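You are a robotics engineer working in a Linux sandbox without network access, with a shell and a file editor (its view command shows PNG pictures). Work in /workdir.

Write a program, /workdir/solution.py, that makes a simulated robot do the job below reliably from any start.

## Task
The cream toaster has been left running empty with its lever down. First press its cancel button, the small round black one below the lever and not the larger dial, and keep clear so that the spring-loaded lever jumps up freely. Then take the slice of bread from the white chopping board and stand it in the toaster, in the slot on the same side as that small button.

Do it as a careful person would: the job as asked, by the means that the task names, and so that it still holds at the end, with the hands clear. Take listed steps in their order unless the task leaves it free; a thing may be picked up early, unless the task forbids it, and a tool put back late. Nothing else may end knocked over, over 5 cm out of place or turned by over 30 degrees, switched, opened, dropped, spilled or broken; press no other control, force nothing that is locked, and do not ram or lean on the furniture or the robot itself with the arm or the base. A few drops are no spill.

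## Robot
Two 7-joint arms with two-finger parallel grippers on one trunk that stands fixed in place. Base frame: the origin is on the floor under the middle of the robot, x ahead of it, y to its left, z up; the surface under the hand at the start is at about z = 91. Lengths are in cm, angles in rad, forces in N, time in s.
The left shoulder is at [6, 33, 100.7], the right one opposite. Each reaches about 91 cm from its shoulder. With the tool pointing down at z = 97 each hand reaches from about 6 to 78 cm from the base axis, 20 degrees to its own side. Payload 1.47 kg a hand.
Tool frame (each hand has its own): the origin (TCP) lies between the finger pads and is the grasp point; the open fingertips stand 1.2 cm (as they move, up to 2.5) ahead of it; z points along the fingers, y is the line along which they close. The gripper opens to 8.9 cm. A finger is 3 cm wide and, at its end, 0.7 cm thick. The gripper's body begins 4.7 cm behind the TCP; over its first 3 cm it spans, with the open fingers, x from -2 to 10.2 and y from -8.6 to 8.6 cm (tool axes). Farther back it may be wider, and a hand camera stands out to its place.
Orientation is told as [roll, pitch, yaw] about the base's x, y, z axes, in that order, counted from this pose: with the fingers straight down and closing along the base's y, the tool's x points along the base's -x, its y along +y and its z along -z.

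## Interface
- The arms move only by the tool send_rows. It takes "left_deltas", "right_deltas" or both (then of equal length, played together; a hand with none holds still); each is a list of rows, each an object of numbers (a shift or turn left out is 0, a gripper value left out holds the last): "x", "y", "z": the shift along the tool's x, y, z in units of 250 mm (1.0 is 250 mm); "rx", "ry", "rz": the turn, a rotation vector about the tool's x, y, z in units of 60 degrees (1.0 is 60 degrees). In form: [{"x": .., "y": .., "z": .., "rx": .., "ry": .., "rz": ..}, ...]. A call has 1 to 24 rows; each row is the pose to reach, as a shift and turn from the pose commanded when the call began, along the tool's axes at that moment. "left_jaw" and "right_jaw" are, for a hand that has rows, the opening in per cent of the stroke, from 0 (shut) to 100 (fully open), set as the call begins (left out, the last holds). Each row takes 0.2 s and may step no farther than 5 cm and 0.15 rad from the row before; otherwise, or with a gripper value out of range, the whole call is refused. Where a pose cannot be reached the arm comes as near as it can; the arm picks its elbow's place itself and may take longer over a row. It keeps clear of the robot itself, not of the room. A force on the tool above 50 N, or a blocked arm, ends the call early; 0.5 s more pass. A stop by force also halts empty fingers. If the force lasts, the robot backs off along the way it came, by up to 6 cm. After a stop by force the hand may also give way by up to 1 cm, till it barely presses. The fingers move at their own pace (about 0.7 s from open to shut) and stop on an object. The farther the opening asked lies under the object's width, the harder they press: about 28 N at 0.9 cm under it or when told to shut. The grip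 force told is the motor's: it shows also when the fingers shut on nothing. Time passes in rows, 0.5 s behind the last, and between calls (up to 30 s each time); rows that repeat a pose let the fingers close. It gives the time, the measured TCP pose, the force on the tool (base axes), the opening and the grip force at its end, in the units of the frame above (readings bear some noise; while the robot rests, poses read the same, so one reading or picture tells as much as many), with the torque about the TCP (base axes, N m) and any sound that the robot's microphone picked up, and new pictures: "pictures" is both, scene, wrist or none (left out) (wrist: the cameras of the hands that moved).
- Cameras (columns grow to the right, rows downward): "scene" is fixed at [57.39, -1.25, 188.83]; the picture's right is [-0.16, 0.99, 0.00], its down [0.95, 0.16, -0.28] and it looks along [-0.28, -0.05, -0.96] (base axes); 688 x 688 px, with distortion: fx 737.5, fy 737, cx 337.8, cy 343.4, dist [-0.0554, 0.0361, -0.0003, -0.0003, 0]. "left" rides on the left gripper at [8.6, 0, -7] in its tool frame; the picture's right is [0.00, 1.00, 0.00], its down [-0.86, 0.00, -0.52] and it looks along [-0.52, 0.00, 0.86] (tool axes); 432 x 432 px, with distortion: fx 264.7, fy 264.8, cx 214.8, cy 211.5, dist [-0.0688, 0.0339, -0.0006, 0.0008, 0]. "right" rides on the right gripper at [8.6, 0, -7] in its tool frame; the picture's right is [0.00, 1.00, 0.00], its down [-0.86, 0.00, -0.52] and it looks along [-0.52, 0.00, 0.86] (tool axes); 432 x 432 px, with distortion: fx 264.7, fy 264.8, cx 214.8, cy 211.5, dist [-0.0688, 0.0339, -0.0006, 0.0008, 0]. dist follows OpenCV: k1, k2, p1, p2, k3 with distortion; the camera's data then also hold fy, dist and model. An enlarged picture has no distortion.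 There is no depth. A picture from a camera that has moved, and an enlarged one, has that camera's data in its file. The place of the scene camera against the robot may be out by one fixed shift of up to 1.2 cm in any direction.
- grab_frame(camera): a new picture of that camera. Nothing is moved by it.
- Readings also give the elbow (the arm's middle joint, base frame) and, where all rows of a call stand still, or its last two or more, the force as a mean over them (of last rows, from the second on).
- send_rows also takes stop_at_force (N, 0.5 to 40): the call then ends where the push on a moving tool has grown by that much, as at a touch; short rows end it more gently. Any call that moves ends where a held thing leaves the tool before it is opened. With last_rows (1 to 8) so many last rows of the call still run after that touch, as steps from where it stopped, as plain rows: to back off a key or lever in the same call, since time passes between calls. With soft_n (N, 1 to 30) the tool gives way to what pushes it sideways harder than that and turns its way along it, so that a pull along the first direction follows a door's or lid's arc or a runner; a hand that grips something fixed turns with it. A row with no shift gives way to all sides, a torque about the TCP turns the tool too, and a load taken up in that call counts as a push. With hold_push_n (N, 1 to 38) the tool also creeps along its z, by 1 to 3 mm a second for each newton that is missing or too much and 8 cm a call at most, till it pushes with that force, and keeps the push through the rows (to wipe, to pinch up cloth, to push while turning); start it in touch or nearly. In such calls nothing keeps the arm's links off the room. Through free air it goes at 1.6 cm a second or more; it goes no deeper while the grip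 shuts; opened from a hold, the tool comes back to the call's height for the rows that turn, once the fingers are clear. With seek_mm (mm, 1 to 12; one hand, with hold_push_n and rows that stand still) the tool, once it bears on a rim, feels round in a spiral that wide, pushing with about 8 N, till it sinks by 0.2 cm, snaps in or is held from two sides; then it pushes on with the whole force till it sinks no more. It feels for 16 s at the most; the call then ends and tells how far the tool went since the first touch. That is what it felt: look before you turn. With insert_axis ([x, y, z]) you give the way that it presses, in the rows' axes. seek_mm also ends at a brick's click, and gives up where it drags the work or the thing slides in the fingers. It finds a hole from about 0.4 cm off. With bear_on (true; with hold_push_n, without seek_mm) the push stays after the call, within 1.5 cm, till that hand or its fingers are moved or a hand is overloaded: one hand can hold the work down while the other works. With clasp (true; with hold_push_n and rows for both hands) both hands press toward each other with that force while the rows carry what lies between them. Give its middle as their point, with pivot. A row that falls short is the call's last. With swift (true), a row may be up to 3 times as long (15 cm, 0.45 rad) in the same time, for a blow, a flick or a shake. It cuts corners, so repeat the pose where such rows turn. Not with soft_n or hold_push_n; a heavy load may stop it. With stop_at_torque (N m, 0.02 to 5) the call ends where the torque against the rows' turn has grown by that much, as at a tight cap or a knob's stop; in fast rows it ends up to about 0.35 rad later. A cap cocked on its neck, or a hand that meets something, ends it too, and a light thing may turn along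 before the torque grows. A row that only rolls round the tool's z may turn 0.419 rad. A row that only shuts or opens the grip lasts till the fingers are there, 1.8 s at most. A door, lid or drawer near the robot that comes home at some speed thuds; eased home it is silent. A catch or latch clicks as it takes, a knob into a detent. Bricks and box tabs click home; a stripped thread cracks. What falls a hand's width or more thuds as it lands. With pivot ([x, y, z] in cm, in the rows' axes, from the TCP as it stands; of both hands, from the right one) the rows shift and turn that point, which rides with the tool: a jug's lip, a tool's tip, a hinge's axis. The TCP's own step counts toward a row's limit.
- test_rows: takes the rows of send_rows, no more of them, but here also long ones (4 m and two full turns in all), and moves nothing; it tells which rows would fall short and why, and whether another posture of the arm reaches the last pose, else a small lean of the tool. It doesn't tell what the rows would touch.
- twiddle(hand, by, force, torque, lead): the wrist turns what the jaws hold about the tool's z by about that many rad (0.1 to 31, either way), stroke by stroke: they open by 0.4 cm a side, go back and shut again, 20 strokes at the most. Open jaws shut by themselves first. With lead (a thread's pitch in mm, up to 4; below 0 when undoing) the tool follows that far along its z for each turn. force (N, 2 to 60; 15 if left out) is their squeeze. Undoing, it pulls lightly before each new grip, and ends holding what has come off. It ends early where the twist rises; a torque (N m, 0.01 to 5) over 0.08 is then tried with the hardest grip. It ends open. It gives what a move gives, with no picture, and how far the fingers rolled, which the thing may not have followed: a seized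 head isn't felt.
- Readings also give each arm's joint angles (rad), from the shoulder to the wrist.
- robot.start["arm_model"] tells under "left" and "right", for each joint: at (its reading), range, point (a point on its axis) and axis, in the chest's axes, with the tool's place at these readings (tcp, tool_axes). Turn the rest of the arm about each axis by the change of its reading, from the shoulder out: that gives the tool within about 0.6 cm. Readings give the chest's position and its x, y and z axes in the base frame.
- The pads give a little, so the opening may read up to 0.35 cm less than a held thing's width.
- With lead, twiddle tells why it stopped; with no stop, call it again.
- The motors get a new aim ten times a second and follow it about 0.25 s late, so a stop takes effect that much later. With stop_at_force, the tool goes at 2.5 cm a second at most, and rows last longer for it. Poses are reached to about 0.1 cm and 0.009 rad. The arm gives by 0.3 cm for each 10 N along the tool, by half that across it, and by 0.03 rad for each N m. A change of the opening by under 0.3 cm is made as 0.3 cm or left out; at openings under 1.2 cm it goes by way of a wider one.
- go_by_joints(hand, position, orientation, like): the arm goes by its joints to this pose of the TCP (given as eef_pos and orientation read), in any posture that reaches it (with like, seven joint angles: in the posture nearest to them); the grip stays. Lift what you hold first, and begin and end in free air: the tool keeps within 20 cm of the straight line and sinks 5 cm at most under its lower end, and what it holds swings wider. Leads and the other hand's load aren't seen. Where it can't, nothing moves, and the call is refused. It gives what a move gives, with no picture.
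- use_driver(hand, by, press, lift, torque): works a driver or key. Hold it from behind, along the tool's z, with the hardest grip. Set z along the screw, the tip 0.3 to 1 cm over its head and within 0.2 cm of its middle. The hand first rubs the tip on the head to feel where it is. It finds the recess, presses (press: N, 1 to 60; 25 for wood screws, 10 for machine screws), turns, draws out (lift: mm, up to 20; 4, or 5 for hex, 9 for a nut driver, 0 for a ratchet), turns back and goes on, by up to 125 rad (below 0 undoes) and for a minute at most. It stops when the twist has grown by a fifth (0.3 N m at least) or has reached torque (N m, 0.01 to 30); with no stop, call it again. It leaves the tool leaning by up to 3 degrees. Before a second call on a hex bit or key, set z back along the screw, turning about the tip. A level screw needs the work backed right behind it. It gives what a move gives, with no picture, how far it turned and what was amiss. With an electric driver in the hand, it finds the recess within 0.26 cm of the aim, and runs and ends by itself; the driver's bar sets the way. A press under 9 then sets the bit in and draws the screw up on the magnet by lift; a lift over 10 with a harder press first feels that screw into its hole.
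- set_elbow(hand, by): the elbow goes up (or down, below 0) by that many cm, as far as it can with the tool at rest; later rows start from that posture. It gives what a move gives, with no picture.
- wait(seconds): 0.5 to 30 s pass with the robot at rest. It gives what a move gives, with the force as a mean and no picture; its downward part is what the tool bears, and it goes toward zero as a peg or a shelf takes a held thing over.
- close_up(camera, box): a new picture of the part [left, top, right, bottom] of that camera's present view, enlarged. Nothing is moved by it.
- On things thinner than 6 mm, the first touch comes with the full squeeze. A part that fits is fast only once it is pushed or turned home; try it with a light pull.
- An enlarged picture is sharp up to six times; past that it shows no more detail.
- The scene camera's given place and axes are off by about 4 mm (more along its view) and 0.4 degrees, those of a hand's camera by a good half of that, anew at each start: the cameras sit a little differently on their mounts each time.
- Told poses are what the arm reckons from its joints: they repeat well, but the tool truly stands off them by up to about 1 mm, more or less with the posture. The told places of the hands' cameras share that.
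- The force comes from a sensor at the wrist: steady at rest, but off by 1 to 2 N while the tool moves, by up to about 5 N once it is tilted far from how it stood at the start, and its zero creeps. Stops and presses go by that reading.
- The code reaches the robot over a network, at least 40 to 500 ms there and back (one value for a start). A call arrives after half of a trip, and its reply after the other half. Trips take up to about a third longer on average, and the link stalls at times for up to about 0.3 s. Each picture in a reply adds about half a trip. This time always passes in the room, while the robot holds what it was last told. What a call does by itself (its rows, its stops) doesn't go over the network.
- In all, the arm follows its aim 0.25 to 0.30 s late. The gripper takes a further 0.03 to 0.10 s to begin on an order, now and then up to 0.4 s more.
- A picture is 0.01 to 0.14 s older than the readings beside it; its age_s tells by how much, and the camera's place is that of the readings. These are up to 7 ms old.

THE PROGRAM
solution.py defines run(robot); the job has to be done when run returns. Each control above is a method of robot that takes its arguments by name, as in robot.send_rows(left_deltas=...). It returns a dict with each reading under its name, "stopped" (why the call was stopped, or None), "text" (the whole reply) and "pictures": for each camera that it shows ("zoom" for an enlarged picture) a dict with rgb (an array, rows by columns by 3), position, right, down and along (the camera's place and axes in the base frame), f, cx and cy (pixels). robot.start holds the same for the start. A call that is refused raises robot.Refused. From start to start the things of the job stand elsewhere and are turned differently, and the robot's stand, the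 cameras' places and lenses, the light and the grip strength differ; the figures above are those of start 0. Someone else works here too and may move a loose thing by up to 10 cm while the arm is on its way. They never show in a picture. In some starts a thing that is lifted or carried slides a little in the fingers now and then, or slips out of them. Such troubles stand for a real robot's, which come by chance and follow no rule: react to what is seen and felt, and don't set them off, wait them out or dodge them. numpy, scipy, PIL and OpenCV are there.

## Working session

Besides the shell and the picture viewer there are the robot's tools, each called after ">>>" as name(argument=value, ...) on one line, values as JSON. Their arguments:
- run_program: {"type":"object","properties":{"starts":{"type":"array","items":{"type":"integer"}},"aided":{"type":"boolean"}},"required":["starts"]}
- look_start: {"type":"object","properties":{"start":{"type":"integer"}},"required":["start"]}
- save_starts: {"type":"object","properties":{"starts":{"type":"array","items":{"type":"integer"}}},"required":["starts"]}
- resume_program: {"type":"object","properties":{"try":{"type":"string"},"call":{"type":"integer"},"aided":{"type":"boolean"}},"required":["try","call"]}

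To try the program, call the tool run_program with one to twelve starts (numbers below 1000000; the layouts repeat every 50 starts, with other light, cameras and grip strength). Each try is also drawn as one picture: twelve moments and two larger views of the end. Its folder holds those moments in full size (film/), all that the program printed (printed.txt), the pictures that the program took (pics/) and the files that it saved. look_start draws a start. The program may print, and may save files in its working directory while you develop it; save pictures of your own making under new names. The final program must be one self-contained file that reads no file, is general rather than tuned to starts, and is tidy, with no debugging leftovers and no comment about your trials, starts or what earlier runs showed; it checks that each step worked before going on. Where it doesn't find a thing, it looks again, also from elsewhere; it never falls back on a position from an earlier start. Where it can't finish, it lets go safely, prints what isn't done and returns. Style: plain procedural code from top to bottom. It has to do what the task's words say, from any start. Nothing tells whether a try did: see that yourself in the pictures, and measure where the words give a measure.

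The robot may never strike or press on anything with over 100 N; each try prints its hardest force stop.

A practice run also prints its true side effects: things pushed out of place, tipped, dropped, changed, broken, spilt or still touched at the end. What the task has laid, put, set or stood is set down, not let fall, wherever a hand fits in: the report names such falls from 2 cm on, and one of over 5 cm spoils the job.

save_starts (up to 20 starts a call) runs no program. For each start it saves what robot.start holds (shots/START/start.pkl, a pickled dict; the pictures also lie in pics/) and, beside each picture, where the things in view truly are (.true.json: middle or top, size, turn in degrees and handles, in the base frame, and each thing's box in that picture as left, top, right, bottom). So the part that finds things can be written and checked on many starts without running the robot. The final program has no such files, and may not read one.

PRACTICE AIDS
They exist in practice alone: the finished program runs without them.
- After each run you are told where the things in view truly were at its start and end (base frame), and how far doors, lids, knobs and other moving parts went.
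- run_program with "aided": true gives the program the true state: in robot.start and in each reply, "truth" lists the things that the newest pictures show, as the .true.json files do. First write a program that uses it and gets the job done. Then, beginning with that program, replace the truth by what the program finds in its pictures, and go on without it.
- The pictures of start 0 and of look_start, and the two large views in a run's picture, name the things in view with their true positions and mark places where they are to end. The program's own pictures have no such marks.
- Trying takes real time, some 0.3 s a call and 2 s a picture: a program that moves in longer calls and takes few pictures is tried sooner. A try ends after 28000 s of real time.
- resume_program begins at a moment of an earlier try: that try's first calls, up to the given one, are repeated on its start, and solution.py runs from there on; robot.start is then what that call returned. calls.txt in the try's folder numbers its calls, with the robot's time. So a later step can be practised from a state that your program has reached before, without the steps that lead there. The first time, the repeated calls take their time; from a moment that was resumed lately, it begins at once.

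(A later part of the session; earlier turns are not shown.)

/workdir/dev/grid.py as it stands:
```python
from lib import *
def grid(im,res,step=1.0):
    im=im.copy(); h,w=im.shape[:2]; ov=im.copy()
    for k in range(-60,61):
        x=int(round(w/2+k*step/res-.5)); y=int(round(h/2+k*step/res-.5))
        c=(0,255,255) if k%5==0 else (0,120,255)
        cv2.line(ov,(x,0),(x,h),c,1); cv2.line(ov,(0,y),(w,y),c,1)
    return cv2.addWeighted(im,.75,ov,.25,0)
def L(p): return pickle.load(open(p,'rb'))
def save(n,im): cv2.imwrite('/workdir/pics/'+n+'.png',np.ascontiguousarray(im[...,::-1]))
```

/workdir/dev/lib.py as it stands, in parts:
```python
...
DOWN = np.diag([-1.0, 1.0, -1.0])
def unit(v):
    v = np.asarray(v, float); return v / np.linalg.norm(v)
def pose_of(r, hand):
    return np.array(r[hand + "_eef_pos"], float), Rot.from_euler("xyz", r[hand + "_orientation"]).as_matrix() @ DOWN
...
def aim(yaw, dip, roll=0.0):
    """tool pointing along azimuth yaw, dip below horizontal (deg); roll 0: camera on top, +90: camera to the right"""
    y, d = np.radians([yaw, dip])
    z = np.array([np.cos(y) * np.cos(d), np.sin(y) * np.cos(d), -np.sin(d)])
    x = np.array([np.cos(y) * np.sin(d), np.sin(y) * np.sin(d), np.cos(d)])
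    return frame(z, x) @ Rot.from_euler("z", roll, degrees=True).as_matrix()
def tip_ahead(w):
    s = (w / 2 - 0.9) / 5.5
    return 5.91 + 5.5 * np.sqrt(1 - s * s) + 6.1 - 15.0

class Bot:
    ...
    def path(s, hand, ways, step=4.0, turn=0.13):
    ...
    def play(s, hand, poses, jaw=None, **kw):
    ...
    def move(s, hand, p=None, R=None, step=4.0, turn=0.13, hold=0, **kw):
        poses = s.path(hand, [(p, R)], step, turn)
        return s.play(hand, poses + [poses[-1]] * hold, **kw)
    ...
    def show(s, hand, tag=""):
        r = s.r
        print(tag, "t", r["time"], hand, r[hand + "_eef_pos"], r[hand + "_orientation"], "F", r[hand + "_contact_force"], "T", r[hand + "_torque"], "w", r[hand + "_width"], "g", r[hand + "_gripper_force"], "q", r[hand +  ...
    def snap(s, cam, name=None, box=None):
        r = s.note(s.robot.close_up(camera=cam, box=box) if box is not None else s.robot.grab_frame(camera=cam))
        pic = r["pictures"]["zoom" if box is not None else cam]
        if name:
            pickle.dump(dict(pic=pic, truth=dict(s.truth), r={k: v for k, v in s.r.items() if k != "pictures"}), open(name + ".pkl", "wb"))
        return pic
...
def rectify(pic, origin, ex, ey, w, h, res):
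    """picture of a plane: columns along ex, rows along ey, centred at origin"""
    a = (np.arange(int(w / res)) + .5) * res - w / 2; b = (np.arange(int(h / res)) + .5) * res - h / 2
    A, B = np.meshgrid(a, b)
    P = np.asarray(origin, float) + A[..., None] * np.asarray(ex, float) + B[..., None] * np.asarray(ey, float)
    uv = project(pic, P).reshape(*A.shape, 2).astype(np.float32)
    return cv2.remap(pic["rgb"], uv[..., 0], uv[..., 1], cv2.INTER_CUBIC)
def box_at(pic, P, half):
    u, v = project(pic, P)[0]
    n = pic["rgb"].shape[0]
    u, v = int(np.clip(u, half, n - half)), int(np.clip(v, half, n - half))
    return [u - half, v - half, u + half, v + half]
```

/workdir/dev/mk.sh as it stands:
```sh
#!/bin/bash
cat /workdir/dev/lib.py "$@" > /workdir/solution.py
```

>>> run_program(starts=[8], aided=true)

```text
start 8: the program ran to its end; ended at 38 s after 21 calls; force stops 0; side effects: none; picture: runs/005_start8/film.png
truly, at the start (base frame, cm): toaster cancel button middle [49.5, 13.0, 94.8], slid to -0.0 (shut 0.0, open 0.2); slice of bread middle [47.7, -23.5, 92.6]; left toaster slot top [63.2, 12.8, 95.5], turned 0.0 degrees; toaster browning dial middle [49.2, 7.0, 94.8], turned to 100.0 degrees (shut 0.0, open 250.0); toaster lever middle [60.1, 10.0, 96.1], slid to 7.52 (shut 0.0, open 7.6); toaster middle [63.2, 10.0, 100.5], turned -90.0 degrees; chopping board middle [57.6, -23.5, 91.4], turned 87.0 degrees
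truly, at the end (base frame, cm): toaster cancel button middle [49.5, 13.0, 94.8], slid to -0.0 (shut 0.0, open 0.2); slice of bread middle [42.4, -23.5, 92.5]; left toaster slot top [63.2, 12.8, 95.5], turned 0.0 degrees; chopping board middle [57.6, -23.5, 91.4], turned 87.0 degrees; toaster browning dial middle [49.2, 7.0, 94.8], turned to 100.0 degrees (shut 0.0, open 250.0); toaster lever middle [60.1, 10.0, 96.1], slid to 7.52 (shut 0.0, open 7.6); toaster middle [63.2, 10.0, 100.5], turned -90.0 degrees
truly, parts that move: toaster cancel button slides from 0 (shut) to 2 (open) mm: -0 at the start, -0 to -0 on the way, -0 at the end; toaster browning dial turns from 0 (shut) to 250 (open) degrees: 100 at the start, 100 to 100 on the way, 100 at the end; toaster lever slides from 0 (shut) to 76 (open) mm: 75.2 at the start, 75.2 to 75.2 on the way, 75.2 at the end
 t 3.4 right [35.02, -17.96, 104.95] [-0.004, -0.002, 1.571] F [0.1, 0.0, 0.1] T [0.0, 0.0, -0.01] w 2.48 g 0.0 q [2.459, -1.604, -0.689, 2.142, -1.028, 2.299, -3.058]
 t 8.4 left [34.98, 1.96, 118.03] [0.002, -0.524, -1.573] F [-0.2, 0.3, 0.2] T [-0.05, 0.02, -0.04] w 8.88 g 0.1 q [2.595, -1.382, -0.696, 1.911, -1.03, 1.754, -3.061]
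 t 30.2 right [47.72, -23.5, 96.22] [0.0, -0.002, 0.003] F [0.1, -0.1, 0.0] T [0.0, 0.01, 0.0] w 4.04 g 0.1 q [2.178, -1.587, -1.018, 2.07, -1.3, 2.059, -1.976]
  ! right stopped: stopped in row 9 (right hand): the force on the tool changed by as much as was asked; the commanded pose now lies on the row's line, as far along as the tool got off 0.47 ["right joints allow a turn about the tool's z of: [5.76, -1.047]", "stopped in row 9 (right hand): the force on the tool changed by as much as was asked; the commanded pose now lies on the row's line, as far along as the tool got"]
touch t 32.9 right [47.73, -23.5, 95.47] [0.0, -0.002, 0.003] F [0.3, 0.1, 1.4] T [-0.02, 0.02, 0.0] w 4.04 g 0.2 q [2.169, -1.593, -1.033, 2.084, -1.311, 2.046, -1.977]
  ! right stopped: None off 0.42 ["right joints allow a turn about the tool's z of: [5.76, -1.222]"]
drag t 36.1 right [42.31, -23.53, 95.06] [0.0, -0.005, 0.002] F [1.9, 0.5, 3.4] T [-0.02, 0.0, 0.0] w 4.04 g 0.1 q [2.072, -1.621, -1.0, 2.264, -1.225, 2.032, -1.881]
{'name': 'slice of bread', 'centre': [42.5, -23.4, 92.5], 'corners': [[37.9, -18.4, 92.6], [38.1, -28.7, 92.7], [47.8, -27.8, 92.2], [47.6, -18.9, 92.3]], 'top_z': 93.3} {'name': 'chopping board', 'centre': [57.6, -23.5, 91.4], 'size': [25.0, 35.0, 0.9], 'yaw': 87.0, 'tilt': 0, 'foot_top_z': [91.0, 91.9]}
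{'name': 'slice of bread', 'centre': [42.4, -23.5, 92.5], 'corners': [[37.8, -18.4, 92.4], [38.0, -28.7, 92.6], [47.7, -27.8, 93.0], [47.5, -18.9, 92.9]], 'top_z': 93.3} {'name': 'chopping board', 'centre': [57.6, -23.5, 91.4], 'size': [25.0, 35.0, 0.9], 'yaw': 87.0, 'tilt': 0, 'foot_top_z': [91.0, 91.9]}
```

```bash
cd /workdir; python3 - <<'E'
import sys; sys.path.insert(0,'dev')
from grid import *
D='runs/005_start8/'
ims=[L(D+f'prof{w}.pkl')['pic']['rgb'] for w in (0,2,5,8)]
z=[grid(rectify(L(D+f'profz{w}.pkl')['pic'],[35,-17,110],[-1,0,0],[0,0,-1],21.6,21.6,0.05),0.05) for w in (0,2,5,8)]
save('a',np.vstack([np.hstack(ims),np.hstack(z)]))
E
```

```text
(no output)
```

View /workdir/pics/a.png

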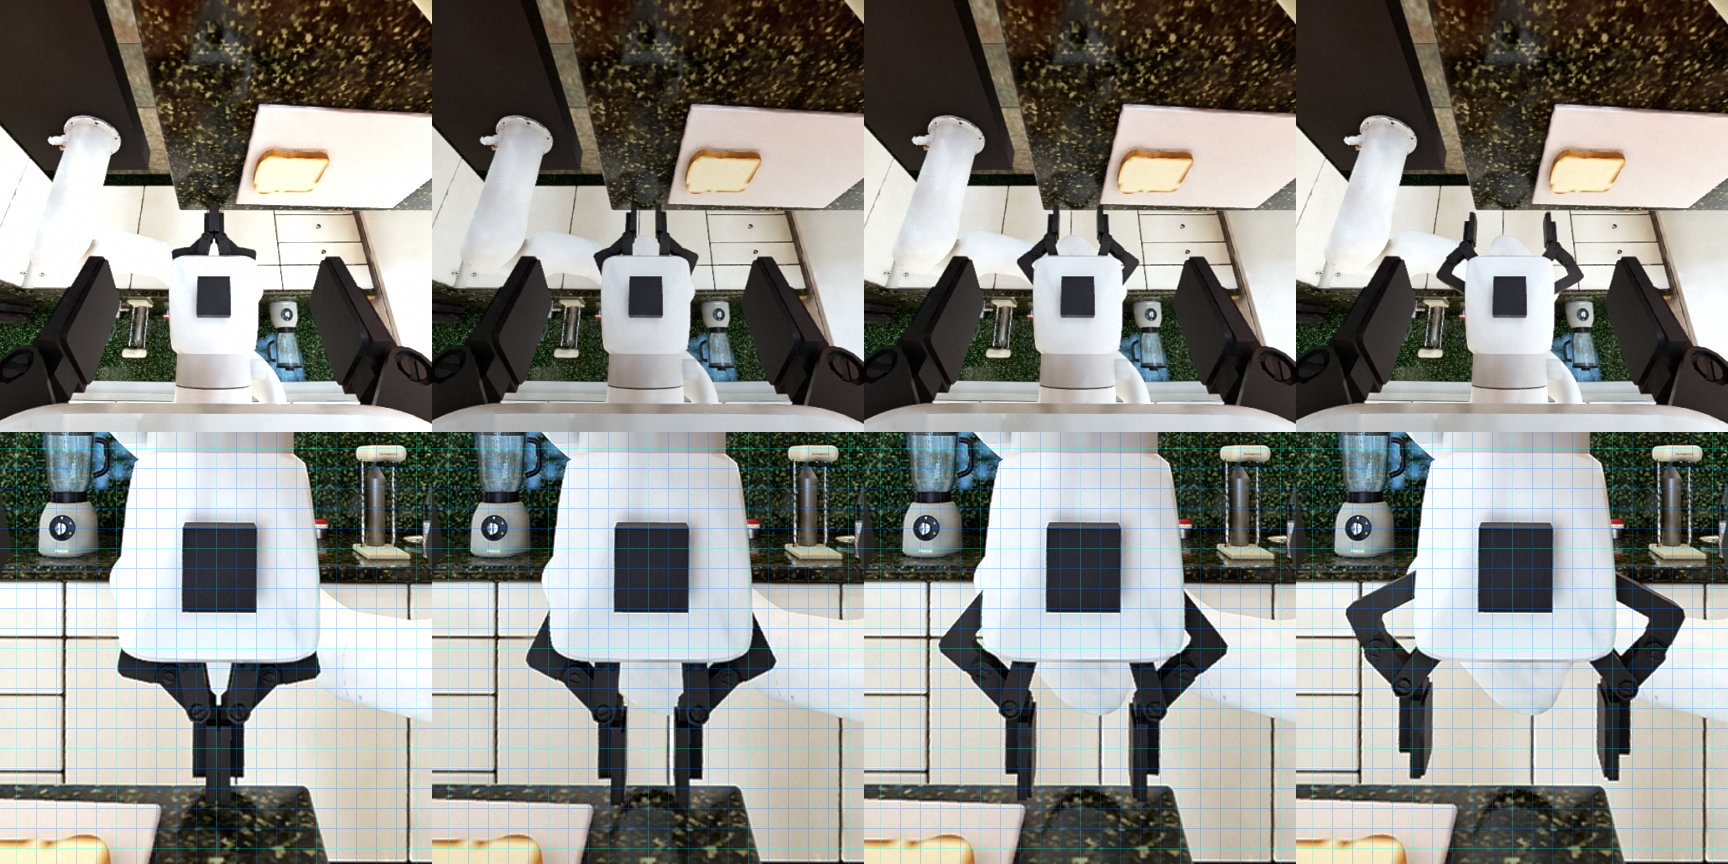

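```bash
cd /workdir; cat >> dev/lib.py <<'E'
UP = np.array([0, 0, 1.0])
def heading(a):
    return np.array([np.cos(np.radians(a)), np.sin(np.radians(a)), 0.0])
def jaw_pose(tip, az, dip, w, roll=90):
    """pose with the lower finger's inner tip edge at tip"""
    R = aim(az, dip, roll)
    n = heading(az) * np.sin(np.radians(dip)) + UP * np.cos(np.radians(dip))
    return np.asarray(tip, float) + n * w / 2 - R[:, 2] * tip_ahead(w), R
def tb(b, tag=""):
    t = b.truth["slice of bread"]; print("   ", tag, "bread", t["centre"], t.get("top_z"), t.get("corners"), "board", b.truth.get("chopping board", {}).get("centre"))
E
cat > dev/e3.py <<'E'

def run(robot):
    b = Bot(robot)
    br = np.array(b.truth["slice of bread"]["centre"]); bo = np.array(b.truth["chopping board"]["centre"])
    az = 87; u = heading(az); v = heading(az - 90)
    edge = (bo - 12.5 * u) @ u
    shift = (edge - 2.0) - (br @ u - 5.0)
    b.move("left", [32, 15, 112], DOWN)
    R = aim(az, 90, -90)
    b.move("right", [br[0], br[1], 100], DOWN, jaw=4)
    b.move("right", [br[0], br[1], 96.2], DOWN)
    b.move("right", [br[0], br[1], 95], DOWN, step=0.15, stop_at_force=2.0)
    b.show("right", "touch")
    p = b.cmd["right"][0]
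    b.move("right", p + shift * u, DOWN, step=0.6, hold_push_n=3, pictures="wrist")
    b.show("right", "drag"); tb(b)
    b.move("right", b.cmd["right"][0] + [0, 0, 8], DOWN, pictures="wrist"); tb(b)
    br = np.array(b.truth["slice of bread"]["centre"])
    e = br - 5.0 * u + 1.0 * v; e[2] = 91
    w = 3.0; dip = 34
    tip = e - 1.5 * u + UP * 5
    b.move("right", *jaw_pose(tip, az, dip, w, -90), jaw=w); b.show("right")
    b.move("right", *jaw_pose(e - 1.5 * u + UP * 1.2, az, dip, w, -90))
    b.move("right", *jaw_pose(e - 1.5 * u + UP * 0.2, az, dip, w, -90), step=0.1, stop_at_force=2.0)
    b.show("right", "floor")
    p, R = pose_of(b.r, "right")
    p0, _ = jaw_pose(e - 1.5 * u, az, dip, w, -90)
    print("tip height at touch", (p - p0)[2])
    b.snap("right", "hook0")
E
dev/mk.sh dev/e3.py
```

```text
(no output)
```

>>> run_program(starts=[6], aided=true)

```text
start 6: the program ran to its end; ended at 19 s after 10 calls; force stops 0; side effects: none; picture: runs/006_start6/film.png
truly, at the start (base frame, cm): toaster cancel button middle [44.5, 23.0, 94.8], slid to -0.0 (shut 0.0, open 0.2); slice of bread middle [47.6, -5.9, 92.6]; left toaster slot top [58.2, 22.8, 95.5], turned 0.0 degrees; toaster browning dial middle [44.1, 17.0, 94.8], turned to 100.0 degrees (shut 0.0, open 250.0); chopping board middle [57.5, -5.9, 91.4], turned 87.0 degrees; toaster lever middle [55.1, 20.0, 96.1], slid to 7.52 (shut 0.0, open 7.6); toaster middle [58.2, 20.0, 100.5], turned -90.0 degrees
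truly, at the end (base frame, cm): toaster cancel button middle [44.5, 23.0, 94.8], slid to -0.0 (shut 0.0, open 0.2); slice of bread middle [47.0, -14.6, 92.5]; left toaster slot top [58.2, 22.8, 95.5], turned 0.0 degrees; chopping board middle [57.5, -5.9, 91.4], turned 87.0 degrees; toaster browning dial middle [44.1, 17.0, 94.8], turned to 100.0 degrees (shut 0.0, open 250.0); toaster lever middle [55.1, 20.0, 96.1], slid to 7.52 (shut 0.0, open 7.6); toaster middle [58.2, 20.0, 100.5], turned -90.0 degrees
truly, parts that move: toaster cancel button slides from 0 (shut) to 2 (open) mm: -0 at the start, -0 to -0 on the way, -0 at the end; toaster browning dial turns from 0 (shut) to 250 (open) degrees: 100 at the start, 100 to 100 on the way, 100 at the end; toaster lever slides from 0 (shut) to 76 (open) mm: 75.2 at the start, 75.2 to 75.2 on the way, 75.2 at the end
  ! right stopped: stopped in row 9 (right hand): the force on the tool changed by as much as was asked; the commanded pose now lies on the row's line, as far along as the tool got off 0.43 ["right joints allow a turn about the tool's z of: [5.585, -0.524]", "stopped in row 9 (right hand): the force on the tool changed by as much as was asked; the commanded pose now lies on the row's line, as far along as the tool got"]
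touch t 7.2 right [47.57, -5.92, 95.43] [0.002, -0.002, 0.003] F [0.3, 0.3, 0.9] T [-0.03, 0.04, 0.02] w 3.96 g 0.2 q [0.627, 0.098, -0.051, 1.962, 0.005, 1.079, -2.571]
  ! right stopped: None off 0.34 ["right joints allow a turn about the tool's z of: [5.76, -0.349]"]
drag t 11.0 right [47.06, -14.89, 95.09] [0.002, 0.005, -0.005] F [0.5, 1.5, 2.5] T [0.0, 0.06, -0.01] w 3.96 g 0.1 q [0.536, -0.049, -0.12, 2.142, -0.003, 1.052, -2.719]
     bread [47.1, -14.6, 92.5] 93.4 [[42.6, -9.5, 92.4], [42.1, -19.2, 92.4], [52.4, -18.9, 93.0], [52.2, -10.0, 92.4]] board [57.5, -5.9, 91.4]
     bread [47.0, -14.6, 92.5] 93.2 [[42.5, -9.6, 92.9], [42.1, -19.3, 92.5], [52.3, -19.0, 93.0], [52.2, -10.1, 92.9]] board [57.5, -5.9, 91.4]
 t 15.0 right [47.64, -22.3, 98.54] [0.975, 0.002, -0.052] F [0.3, 0.2, -0.3] T [0.02, 0.02, 0.07] w 2.95 g 0.0 q [1.415, -0.942, -1.386, 2.37, 0.061, 0.852, -3.056]
  ! right stopped: stopped in row 7 (right hand): the force on the tool changed by as much as was asked; the commanded pose now lies on the row's line, as far along as the tool got off 0.54 ["right joints allow a turn about the tool's z of: [6.283, -0.698]", "stopped in row 7 (right hand): the force on the tool changed by as much as was asked; the commanded pose now lies on the row's line, as far along as the tool got"]
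floor t 18.1 right [47.55, -22.3, 94.36] [0.974, -0.005, -0.052] F [0.4, 0.7, 0.5] T [-0.01, 0.04, 0.08] w 2.95 g 0.1 q [1.473, -1.115, -1.494, 2.412, -0.197, 0.785, -2.946]
tip height at touch 0.7312250873737725
```

```bash
cd /workdir; cat > dev/e4.py <<'E'

def run(robot):
    b = Bot(robot)
    az = 87; u = heading(az); v = heading(az - 90)
    w = 3.0; dip = 34; roll = -90
    p, R = pose_of(b.r, "right")
    p0, _ = jaw_pose([0, 0, 0], az, dip, w, roll)
    tip = p - p0
    print(tip)
    k = [0]
    def look(tag):
        pic = b.snap("right"); b.snap("right", "s%02d" % k[0], box_at(pic, pose_of(b.r, "right")[0] + 2 * pose_of(b.r, "right")[1][:, 2], 100)); k[0] += 1
        b.show("right", tag); tb(b)
    tip[2] -= 0.05
    look("start")
    for d in (1.5, 0.3, 0.3):
        tip = tip + d * u
        b.move("right", *jaw_pose(tip, az, dip, w, roll), step=0.3); look("adv")
    piv = tip + 9.6 * u; piv[2] = 91.9
    def at(th, depth):
        t = np.radians(th)
        return piv + (10.1 - depth) * (-u * np.cos(t) + UP * np.sin(t))
    for th in (5, 15, 30):
        b.move("right", *jaw_pose(at(th, 0.5), az, dip, w, roll), step=0.4); look("lift")
    w = 0.9
    b.move("right", *jaw_pose(at(30, 0.5), az, dip, 1.3, roll), jaw=w, hold=4); look("pinch")
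    b.play("right", [jaw_pose(at(th, 0.5), az, max(dip, th), 1.3, roll) for th in range(32, 72, 4)]); look("raised")
    w = 2.2
    b.move("right", *jaw_pose(at(68, 0.5), az, 68, w, roll), jaw=w, hold=3); look("loose")
    b.move("right", *jaw_pose(at(68, 3.0), az, 68, w, roll), step=0.4); look("deep")
    for w in (1.2, 0.8, 0.5):
        b.move("right", *jaw_pose(at(68, 3.0), az, 68, 1.3, roll), jaw=w, hold=4); look("pinch %s" % w)
    b.move("right", b.cmd["right"][0] + 5 * UP, step=1); look("up")
E
dev/mk.sh dev/e4.py
cat > dev/sheet.py <<'E'
import sys,glob; sys.path.insert(0,'/workdir/dev')
from grid import *
d=sys.argv[1] if len(sys.argv)>1 and sys.argv[1]!='-' else sorted(glob.glob('/workdir/runs/*'))[-1]
pat=sys.argv[2] if len(sys.argv)>2 else 's*.pkl'
n=int(sys.argv[3]) if len(sys.argv)>3 else 5
S=int(sys.argv[4]) if len(sys.argv)>4 else 340
ims=[]
for f in sorted(glob.glob(d+'/'+pat)):
    im=L(f)['pic']['rgb'] if f.endswith('pkl') else cv2.imread(f)[...,::-1]
    im=cv2.resize(np.ascontiguousarray(im),(S,S),interpolation=cv2.INTER_AREA); cv2.putText(im,f.split('/')[-1][:-4],(4,18),0,0.55,(0,255,0),2); ims.append(im)
while len(ims)%n: ims.append(ims[0]*0)
save('a',np.vstack([np.hstack(ims[i:i+n]) for i in range(0,len(ims),n)])); print(d,len(ims))
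E
```

```text
(no output)
```

>>> resume_program(try="006_start6", call=10, aided=true)

```text
start 6: the program ran to its end; ended at 53 s after 44 calls; force stops 0; side effects: none; picture: runs/007_start6/film.png
truly, at the start (base frame, cm): toaster cancel button middle [44.5, 23.0, 94.8], slid to -0.0 (shut 0.0, open 0.2); slice of bread middle [47.6, -5.9, 92.6]; left toaster slot top [58.2, 22.8, 95.5], turned 0.0 degrees; toaster browning dial middle [44.1, 17.0, 94.8], turned to 100.0 degrees (shut 0.0, open 250.0); chopping board middle [57.5, -5.9, 91.4], turned 87.0 degrees; toaster lever middle [55.1, 20.0, 96.1], slid to 7.52 (shut 0.0, open 7.6); toaster middle [58.2, 20.0, 100.5], turned -90.0 degrees
truly, at the end (base frame, cm): toaster cancel button middle [44.5, 23.0, 94.8], slid to -0.0 (shut 0.0, open 0.2); slice of bread middle [47.0, -14.8, 92.6]; left toaster slot top [58.2, 22.8, 95.5], turned 0.0 degrees; chopping board middle [57.5, -5.9, 91.4], turned 87.0 degrees; toaster browning dial middle [44.1, 17.0, 94.8], turned to 100.0 degrees (shut 0.0, open 250.0); toaster lever middle [55.1, 20.0, 96.1], slid to 7.52 (shut 0.0, open 7.6); toaster middle [58.2, 20.0, 100.5], turned -90.0 degrees
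truly, parts that move: toaster cancel button slides from 0 (shut) to 2 (open) mm: -0 at the start, -0 to -0 on the way, -0 at the end; toaster browning dial turns from 0 (shut) to 250 (open) degrees: 100 at the start, 100 to 100 on the way, 100 at the end; toaster lever slides from 0 (shut) to 76 (open) mm: 75.2 at the start, 75.2 to 75.2 on the way, 75.2 at the end
 F [0.8, 0.2, -0.2] T [0.01, 0.06, 0.13] w 0.95 g 0.0 q [1.539, -1.237, -1.391, 2.381, -0.353, 0.822, -2.705]
     bread [47.0, -14.8, 92.6] 93.2 [[42.5, -9.7, 92.9], [42.1, -19.5, 92.5], [52.3, -19.1, 93.0], [52.1, -10.2, 92.9]] board [57.5, -5.9, 91.4]
raised t 37.4 right [48.12, -13.43, 103.39] [0.388, 0.003, -0.054] F [0.8, 0.2, 0.0] T [-0.02, 0.08, 0.07] w 0.95 g 0.0 q [1.77, -0.688, -1.206, 2.087, -0.363, 1.107, -2.384]
     bread [47.0, -14.8, 92.6] 93.2 [[42.5, -9.7, 92.9], [42.1, -19.5, 92.5], [52.3, -19.1, 93.0], [52.1, -10.2, 92.9]] board [57.5, -5.9, 91.4]
loose t 39.6 right [48.13, -12.96, 103.59] [0.389, 0.002, -0.052] F [0.3, 0.3, -0.2] T [-0.02, 0.02, 0.04] w 2.16 g 0.0 q [1.782, -0.681, -1.21, 2.079, -0.358, 1.105, -2.381]
     bread [47.0, -14.8, 92.6] 93.2 [[42.5, -9.7, 92.9], [42.1, -19.5, 92.5], [52.3, -19.1, 93.0], [52.1, -10.2, 92.9]] board [57.5, -5.9, 91.4]
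deep t 42.5 right [48.18, -12.02, 101.22] [0.388, 0.002, -0.052] F [0.4, 0.2, 0.2] T [-0.05, 0.05, 0.04] w 2.16 g 0.0 q [1.817, -0.668, -1.26, 2.122, -0.368, 1.033, -2.379]
     bread [47.0, -14.8, 92.6] 93.2 [[42.5, -9.7, 92.9], [42.1, -19.5, 92.5], [52.3, -19.1, 93.0], [52.1, -10.2, 92.9]] board [57.5, -5.9, 91.4]
pinch 1.2 t 44.9 right [48.1, -12.44, 101.1] [0.389, 0.002, -0.053] F [0.4, 0.3, -0.3] T [-0.03, 0.04, 0.04] w 1.15 g 0.1 q [1.801, -0.675, -1.255, 2.131, -0.372, 1.035, -2.382]
     bread [47.0, -14.8, 92.6] 93.2 [[42.5, -9.7, 92.9], [42.1, -19.5, 92.5], [52.3, -19.1, 93.0], [52.1, -10.2, 92.9]] board [57.5, -5.9, 91.4]
pinch 0.8 t 47.3 right [48.1, -12.44, 101.1] [0.389, 0.002, -0.053] F [0.4, 0.2, -0.3] T [-0.02, 0.05, 0.04] w 0.72 g 0.0 q [1.801, -0.675, -1.255, 2.131, -0.372, 1.035, -2.382]
     bread [47.0, -14.8, 92.6] 93.2 [[42.5, -9.7, 92.9], [42.1, -19.5, 92.5], [52.3, -19.1, 93.0], [52.1, -10.2, 92.9]] board [57.5, -5.9, 91.4]
pinch 0.5 t 49.7 right [48.1, -12.44, 101.1] [0.389, 0.002, -0.053] F [0.5, 0.3, -0.2] T [-0.03, 0.06, 0.05] w 0.43 g 0.1 q [1.801, -0.675, -1.255, 2.131, -0.372, 1.035, -2.382]
     bread [47.0, -14.8, 92.6] 93.2 [[42.5, -9.7, 92.9], [42.1, -19.5, 92.5], [52.3, -19.1, 93.0], [52.1, -10.2, 92.9]] board [57.5, -5.9, 91.4]
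up t 52.2 right [48.14, -12.45, 106.04] [0.389, 0.002, -0.053] F [0.4, 0.3, -0.5] T [-0.02, 0.05, 0.04] w 0.43 g 0.0 q [1.792, -0.663, -1.182, 2.016, -0.332, 1.161, -2.374]
     bread [47.0, -14.8, 92.6] 93.2 [[42.5, -9.7, 92.9], [42.1, -19.5, 92.5], [52.3, -19.1, 93.0], [52.1, -10.2, 92.9]] board [57.5, -5.9, 91.4]
```

```bash
cd /workdir; python3 dev/sheet.py
```

```text
/workdir/runs/007_start6 15
```

View /workdir/pics/a.png

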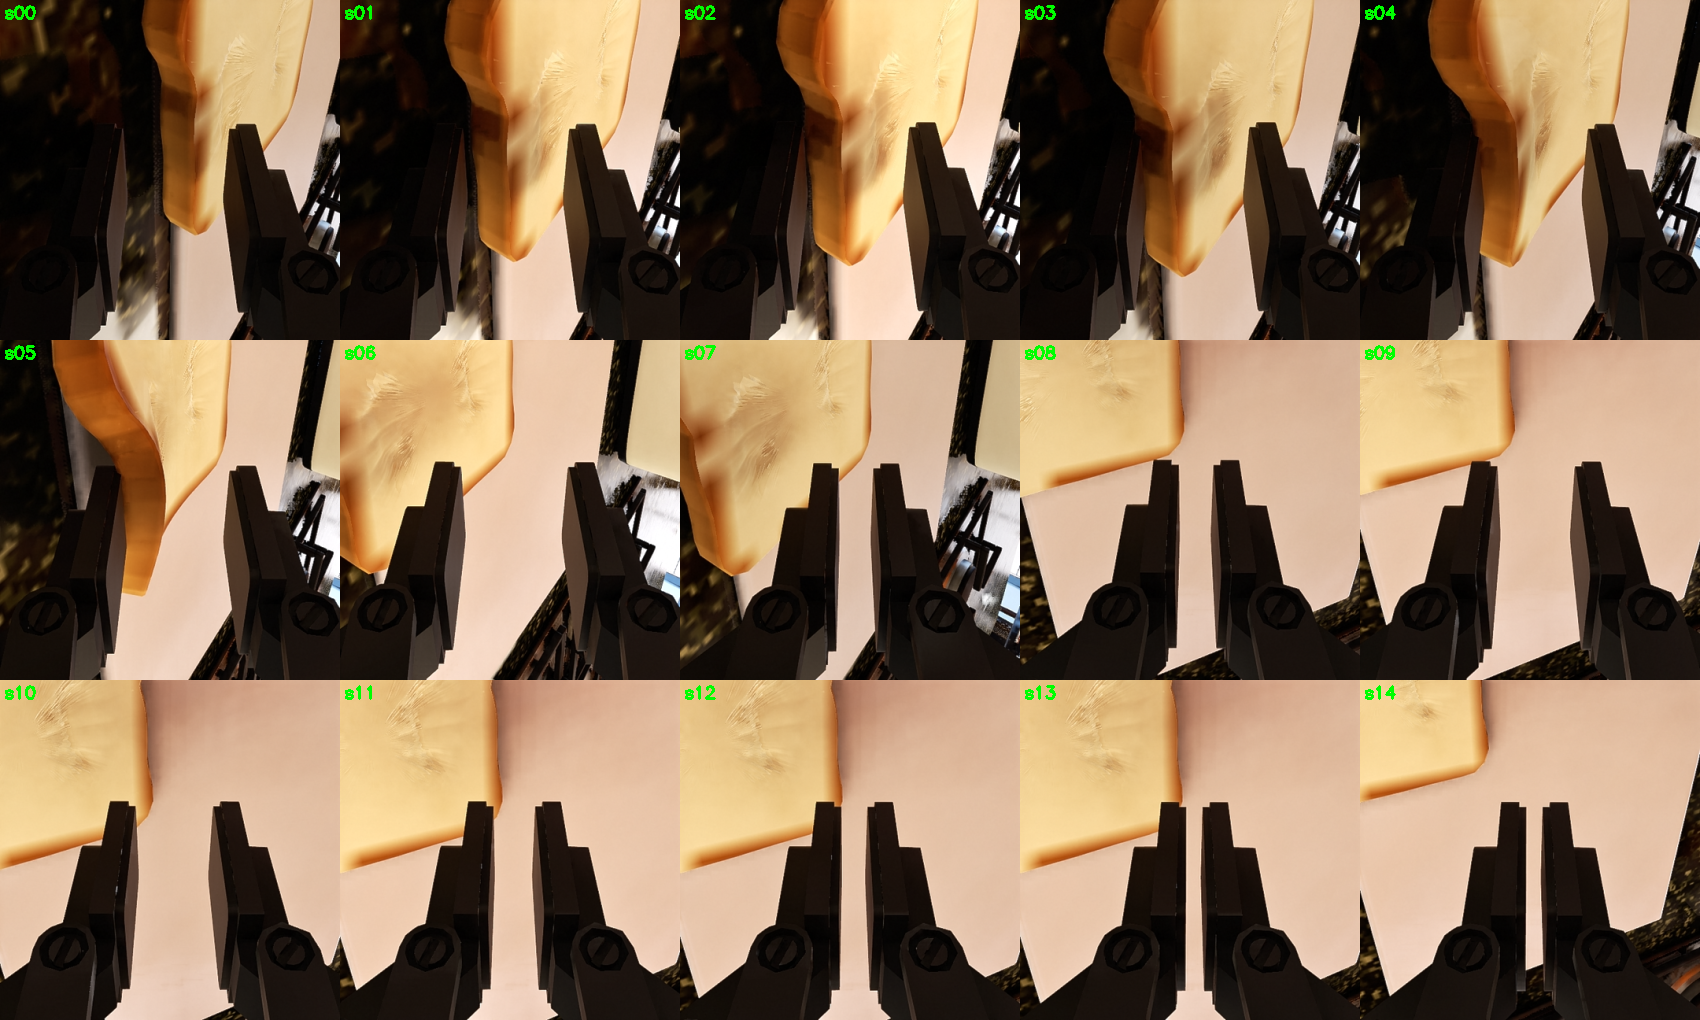

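```bash
cd /workdir; head -18 runs/007_start6/printed.txt | cut -c1-200; python3 - <<'E'
import sys; sys.path.insert(0,'dev')
from grid import *
D='runs/007_start6/'
ims=[cv2.resize(L(D+f's{w:02d}.pkl')['pic']['rgb'],(600,600),interpolation=cv2.INTER_CUBIC) for w in (0,3,4,5,6,14)]
save('a',np.vstack([np.hstack(ims[:3]),np.hstack(ims[3:])]))
E
```

```text
[ 47.61358199 -21.07678335  91.72122509]
start t 18.3 right [47.55, -22.29, 94.35] [0.972, -0.005, -0.052] F [0.4, 0.7, 0.6] T [-0.02, 0.05, 0.09] w 2.95 g 0.0 q [1.473, -1.115, -1.494, 2.412, -0.197, 0.785, -2.948]
     bread [47.0, -14.6, 92.5] 93.2 [[42.5, -9.6, 92.9], [42.1, -19.3, 92.5], [52.3, -19.0, 93.0], [52.2, -10.1, 92.9]] board [57.5, -5.9, 91.4]
adv t 21.1 right [47.72, -20.9, 94.36] [0.978, -0.002, -0.052] F [0.6, -1.2, 2.5] T [-0.05, 0.02, 0.1] w 2.95 g 0.0 q [1.524, -1.258, -1.497, 2.407, -0.398, 0.792, -2.779]
     bread [47.0, -14.6, 92.5] 93.2 [[42.5, -9.6, 92.9], [42.1, -19.3, 92.5], [52.3, -19.0, 93.0], [52.2, -10.1, 92.9]] board [57.5, -5.9, 91.4]
adv t 22.7 right [47.74, -20.63, 94.35] [0.979, -0.002, -0.052] F [0.5, -1.5, 2.9] T [-0.07, 0.06, 0.13] w 2.95 g 0.0 q [1.529, -1.257, -1.497, 2.409, -0.4, 0.785, -2.775]
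     bread [47.0, -14.6, 92.5] 93.2 [[42.5, -9.6, 92.9], [42.1, -19.3, 92.5], [52.3, -19.0, 93.0], [52.2, -10.1, 92.9]] board [57.5, -5.9, 91.4]
adv t 24.3 right [47.69, -20.19, 94.36] [0.979, -0.002, -0.05] F [0.3, 0.4, 0.6] T [0.04, 0.04, 0.11] w 2.95 g 0.0 q [1.538, -1.253, -1.497, 2.412, -0.398, 0.775, -2.768]
     bread [47.0, -14.6, 92.5] 93.2 [[42.5, -9.6, 92.9], [42.1, -19.3, 92.5], [52.3, -19.0, 93.0], [52.2, -10.1, 92.9]] board [57.5, -5.9, 91.4]
lift t 26.3 right [47.69, -20.23, 95.35] [0.979, -0.002, -0.053] F [0.7, 0.0, -0.6] T [0.06, 0.05, 0.12] w 2.95 g 0.1 q [1.532, -1.251, -1.473, 2.405, -0.387, 0.791, -2.758]
     bread [47.0, -14.6, 92.7] 93.9 [[42.5, -9.5, 92.9], [42.1, -19.3, 92.8], [52.3, -19.1, 92.5], [52.2, -10.1, 92.9]] board [57.5, -5.9, 91.4]
lift t 28.8 right [47.71, -19.9, 97.03] [0.979, -0.002, -0.053] F [0.7, 0.2, -0.5] T [0.02, 0.06, 0.12] w 2.95 g 0.1 q [1.534, -1.244, -1.431, 2.393, -0.37, 0.808, -2.731]
     bread [47.0, -14.5, 93.0] 95.3 [[42.5, -9.5, 92.9], [42.2, -19.1, 93.8], [52.2, -18.9, 93.7], [52.2, -10.0, 92.9]] board [57.5, -5.9, 91.4]
lift t 31.6 right [47.86, -18.99, 99.32] [0.979, -0.002, -0.05] F [0.5, 0.6, -0.2] T [-0.02, 0.03, 0.1] w 2.95 g 0.0 q [1.55, -1.229, -1.379, 2.374, -0.346, 0.82, -2.693]
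     bread [47.0, -14.8, 92.6] 93.3 [[42.5, -9.7, 92.9], [42.1, -19.5, 92.5], [52.3, -19.1, 93.0], [52.1, -10.2, 92.9]] board [57.5, -5.9, 91.4]
pinch t 34.0 right [47.75, -19.43, 98.66] [0.979, -0.002, -0.05] F [0.8, 0.2, -0.2] T [0.01, 0.06, 0.13] w 0.95 g 0.0 q [1.539, -1.237, -1.391, 2.381, -0.353, 0.822, -2.705]
     bread [47.0, -14.8, 92.6] 93.2 [[42.5, -9.7, 92.9], [42.1, -19.5, 92.5], [52.3, -19.1, 93.0], [52.1, -10.2, 92.9]] board [57.5, -5.9, 91.4]
raised t 37.4 right [48.12, -13.43, 103.39] [0.388, 0.003, -0.054] F [0.8, 0.2, 0.0] T [-0.02, 0.08, 0.07] w 0.95 g 0.0 q [1.77, -0.688, -1.206, 2.087, -0.363, 1.107, -2.384]
```

View /workdir/pics/a.png

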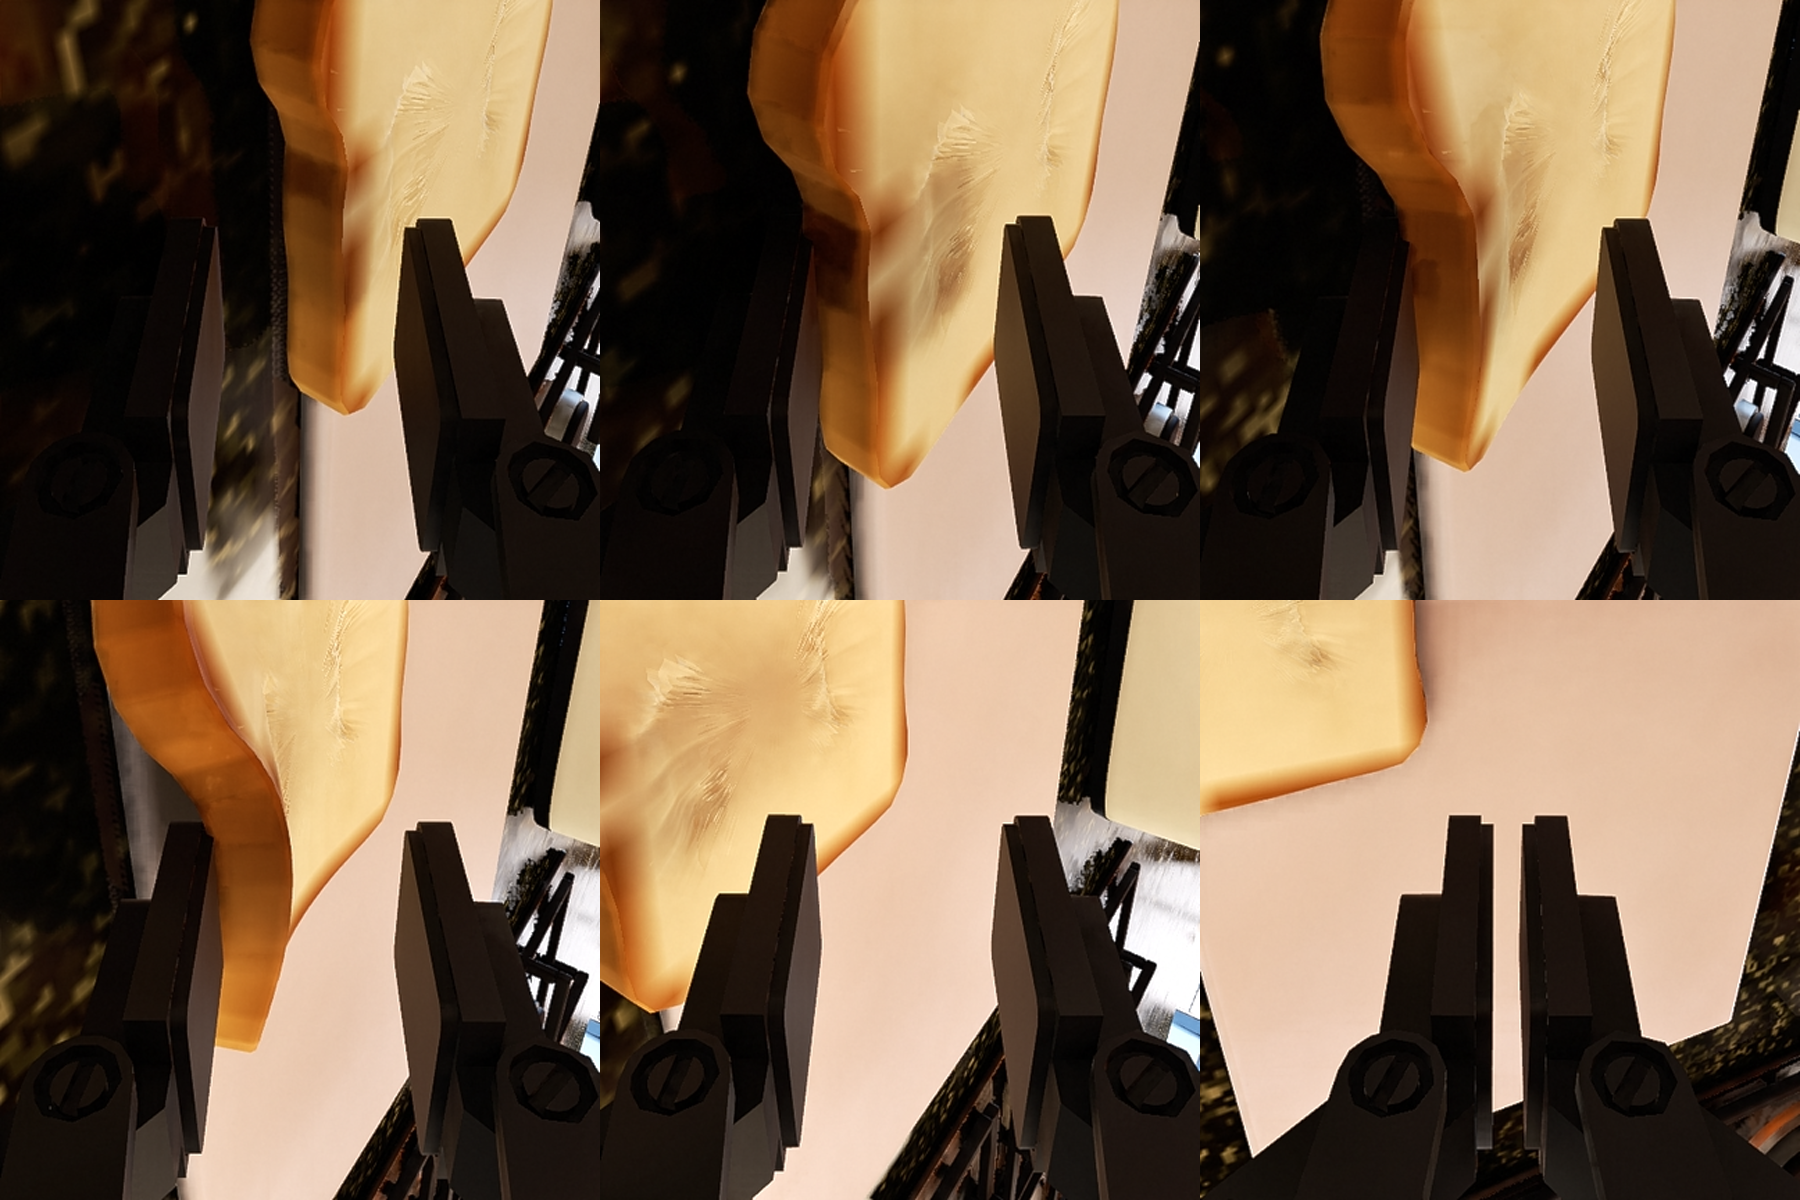

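```bash
cd /workdir; cat > dev/kin.py <<'E'
import numpy as np, pickle
from scipy.spatial.transform import Rotation as Rot
from scipy.optimize import least_squares
from lib import *
ST=pickle.load(open('/workdir/shots/0/start.pkl','rb'))
CH=np.array([0,0,100.7])
def fk(hand,q,M=None):
    m=(M or ST['arm_model'])[hand]
    R=np.eye(3); t=np.zeros(3); pts=[]
    for a,p,ax,qi in zip(m['at'],m['point'],m['axis'],q):
        p=np.array(p); pts.append(R@p+t+CH)
        r=Rot.from_rotvec(unit(ax)*(qi-a)).as_matrix()
        t=t+R@(p-r@p); R=R@r
    return R@np.array(m['tcp'])+t+CH, R@np.array(m['tool_axes']).T, np.array(pts)
def ik(hand,p,R,q0,wq=0.02):
    rg=np.array(ST['arm_model'][hand]['range'])
    def f(q):
        a,B,_=fk(hand,q)
        return np.r_[a-p,20*Rot.from_matrix(B.T@R).as_rotvec(),wq*(q-q0)]
    s=least_squares(f,np.clip(q0,rg[:,0]+.06,rg[:,1]-.06),bounds=(rg[:,0]+.05,rg[:,1]-.05))
    return s.x,np.linalg.norm(s.fun[:6])
if __name__=='__main__':
    print(fk('right',[1.473,-1.115,-1.494,2.412,-0.197,0.785,-2.946]))
    for h in ('left','right'): print(h,fk(h,np.zeros(7)))
    np.set_printoptions(precision=2,suppress=True)
    for x,y in [(32,-27),(47,-20),(58,-27),(53,-38),(33,-38),(47,-44)]:
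        for dip in (90,34):
            p,R=jaw_pose([x,y,91.7],87,dip,3,90)
            q,e=ik('right',p,R,np.array([0,0,0,1.5,0,1.5,0.]))
            print(x,y,dip,q,round(e,2),'elbow',fk('right',q)[2][3],'wrist',fk('right',q)[2][4])
E
cd dev; python3 kin.py
```

```text
(array([ 47.55406216, -22.35482326,  94.32734945]), array([[-0.9985242 ,  0.02813936,  0.04648046],
       [ 0.05425887,  0.56174422,  0.82552989],
       [-0.0028803 ,  0.82683369, -0.56244173]]), array([[  6.        , -33.        , 100.7       ],
       [  6.        , -33.        , 100.7       ],
       [  3.43053448, -59.18524048, 113.59751634],
       [  8.65997086, -59.52001392, 113.95615535],
       [ 38.92073994, -43.14850124, 106.96148404],
       [ 38.92073994, -43.14850124, 106.96148404],
       [ 46.85992895, -34.71827781, 102.75728247]]))
left (array([ -4.10294958,  32.99440688, 188.92341525]), array([[-1.00000026e+00,  6.40465009e-06,  2.77499558e-05],
       [-6.19541868e-06, -1.00000006e+00, -2.75704732e-05],
       [ 2.76897843e-05, -2.77106447e-05,  1.00000029e+00]]), array([[  6.        ,  33.        , 100.7       ],
       [  6.        ,  33.        , 100.7       ],
       [  6.00102121,  32.99489024, 129.99567499],
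       [ 11.24937643,  33.00036664, 130.00179441],
       [  3.50623732,  33.00336862, 164.25022048],
       [  3.50623732,  33.00336862, 164.25022048],
       [ -4.10288041,  33.00032599, 173.94340974]]))
right (array([ -4.10633269, -32.99273291, 188.91637158]), array([[-1.00000143e+00,  1.09311140e-04, -1.22706845e-04],
       [-1.09547061e-04, -1.00000116e+00, -3.24142285e-05],
       [-1.22260528e-04, -3.36008410e-05,  1.00000036e+00]]), array([[  6.        , -33.        , 100.7       ],
       [  6.        , -33.        , 100.7       ],
       [  5.99930719, -32.99961199, 130.00213131],
       [ 11.25170568, -33.00246858, 130.00076029],
       [  3.50261978, -33.00176223, 164.24426577],
       [  3.50261978, -33.00176223, 164.24426577],
       [ -4.10250168, -32.99775014, 173.93636624]]))
32 -27 90 [ 0.1  -0.7   0.16  2.71  0.11  1.13  0.23] 0.0 elbow [ -9.   -33.72 126.4 ] wrist [ 24.59 -26.85 118.85]
32 -27 34 [-0.12 -0.48 -0.4   2.74  0.71  1.37 -0.73] 0.0 elbow [ -3.29 -33.89 128.97] wrist [ 25.36 -45.51 112.33]
47 -20 90 [ 0.15 -0.09  0.18  2.21  0.02  1.02  0.38] 0.0 elbow [  8.47 -31.66 130.33] wrist [ 39.87 -20.94 118.85]
47 -20 34 [-0.07 -0.03 -0.09  2.36  1.05  1.24 -0.7 ] 0.0 elbow [ 10.42 -33.79 130.13] wrist [ 40.22 -38.59 112.2 ]
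58 -27 90 [ 0.1   0.21  0.05  1.86 -0.01  1.08  0.2 ] 0.0 elbow [ 17.11 -31.66 128.28] wrist [ 50.56 -26.66 118.85]
58 -27 34 [-0.3   0.34  0.03  1.88  0.96  1.37 -0.65] 0.0 elbow [ 20.19 -37.23 126.53] wrist [ 50.97 -45.74 111.96]
53 -38 90 [-0.04  0.03 -0.04  2.08  0.    1.03 -0.02] 0.0 elbow [ 12.23 -33.43 129.8 ] wrist [ 45.49 -35.94 118.85]
53 -38 34 [-0.46  0.34 -0.08  1.87  0.85  1.56 -0.78] 0.0 elbow [ 19.01 -39.84 126.58] wrist [ 46.63 -56.37 112.56]
33 -38 90 [-0.06 -0.69 -0.06  2.71 -0.04  1.12 -0.04] 0.0 elbow [ -8.55 -32.38 126.66] wrist [ 25.5  -35.82 118.85]
33 -38 34 [-0.31 -0.17 -0.48  2.45  0.61  1.58 -0.94] 0.0 elbow [  5.02 -35.24 130.37] wrist [ 27.59 -55.97 113.23]
47 -44 90 [-0.1  -0.13 -0.12  2.26 -0.02  1.01 -0.16] 0.0 elbow [  7.27 -33.77 130.43] wrist [ 39.64 -40.91 118.85]
47 -44 34 [-0.54  0.3  -0.17  1.91  0.76  1.66 -0.9 ] 0.0 elbow [ 17.22 -40.77 127.15] wrist [ 41.29 -62.08 113.04]
```

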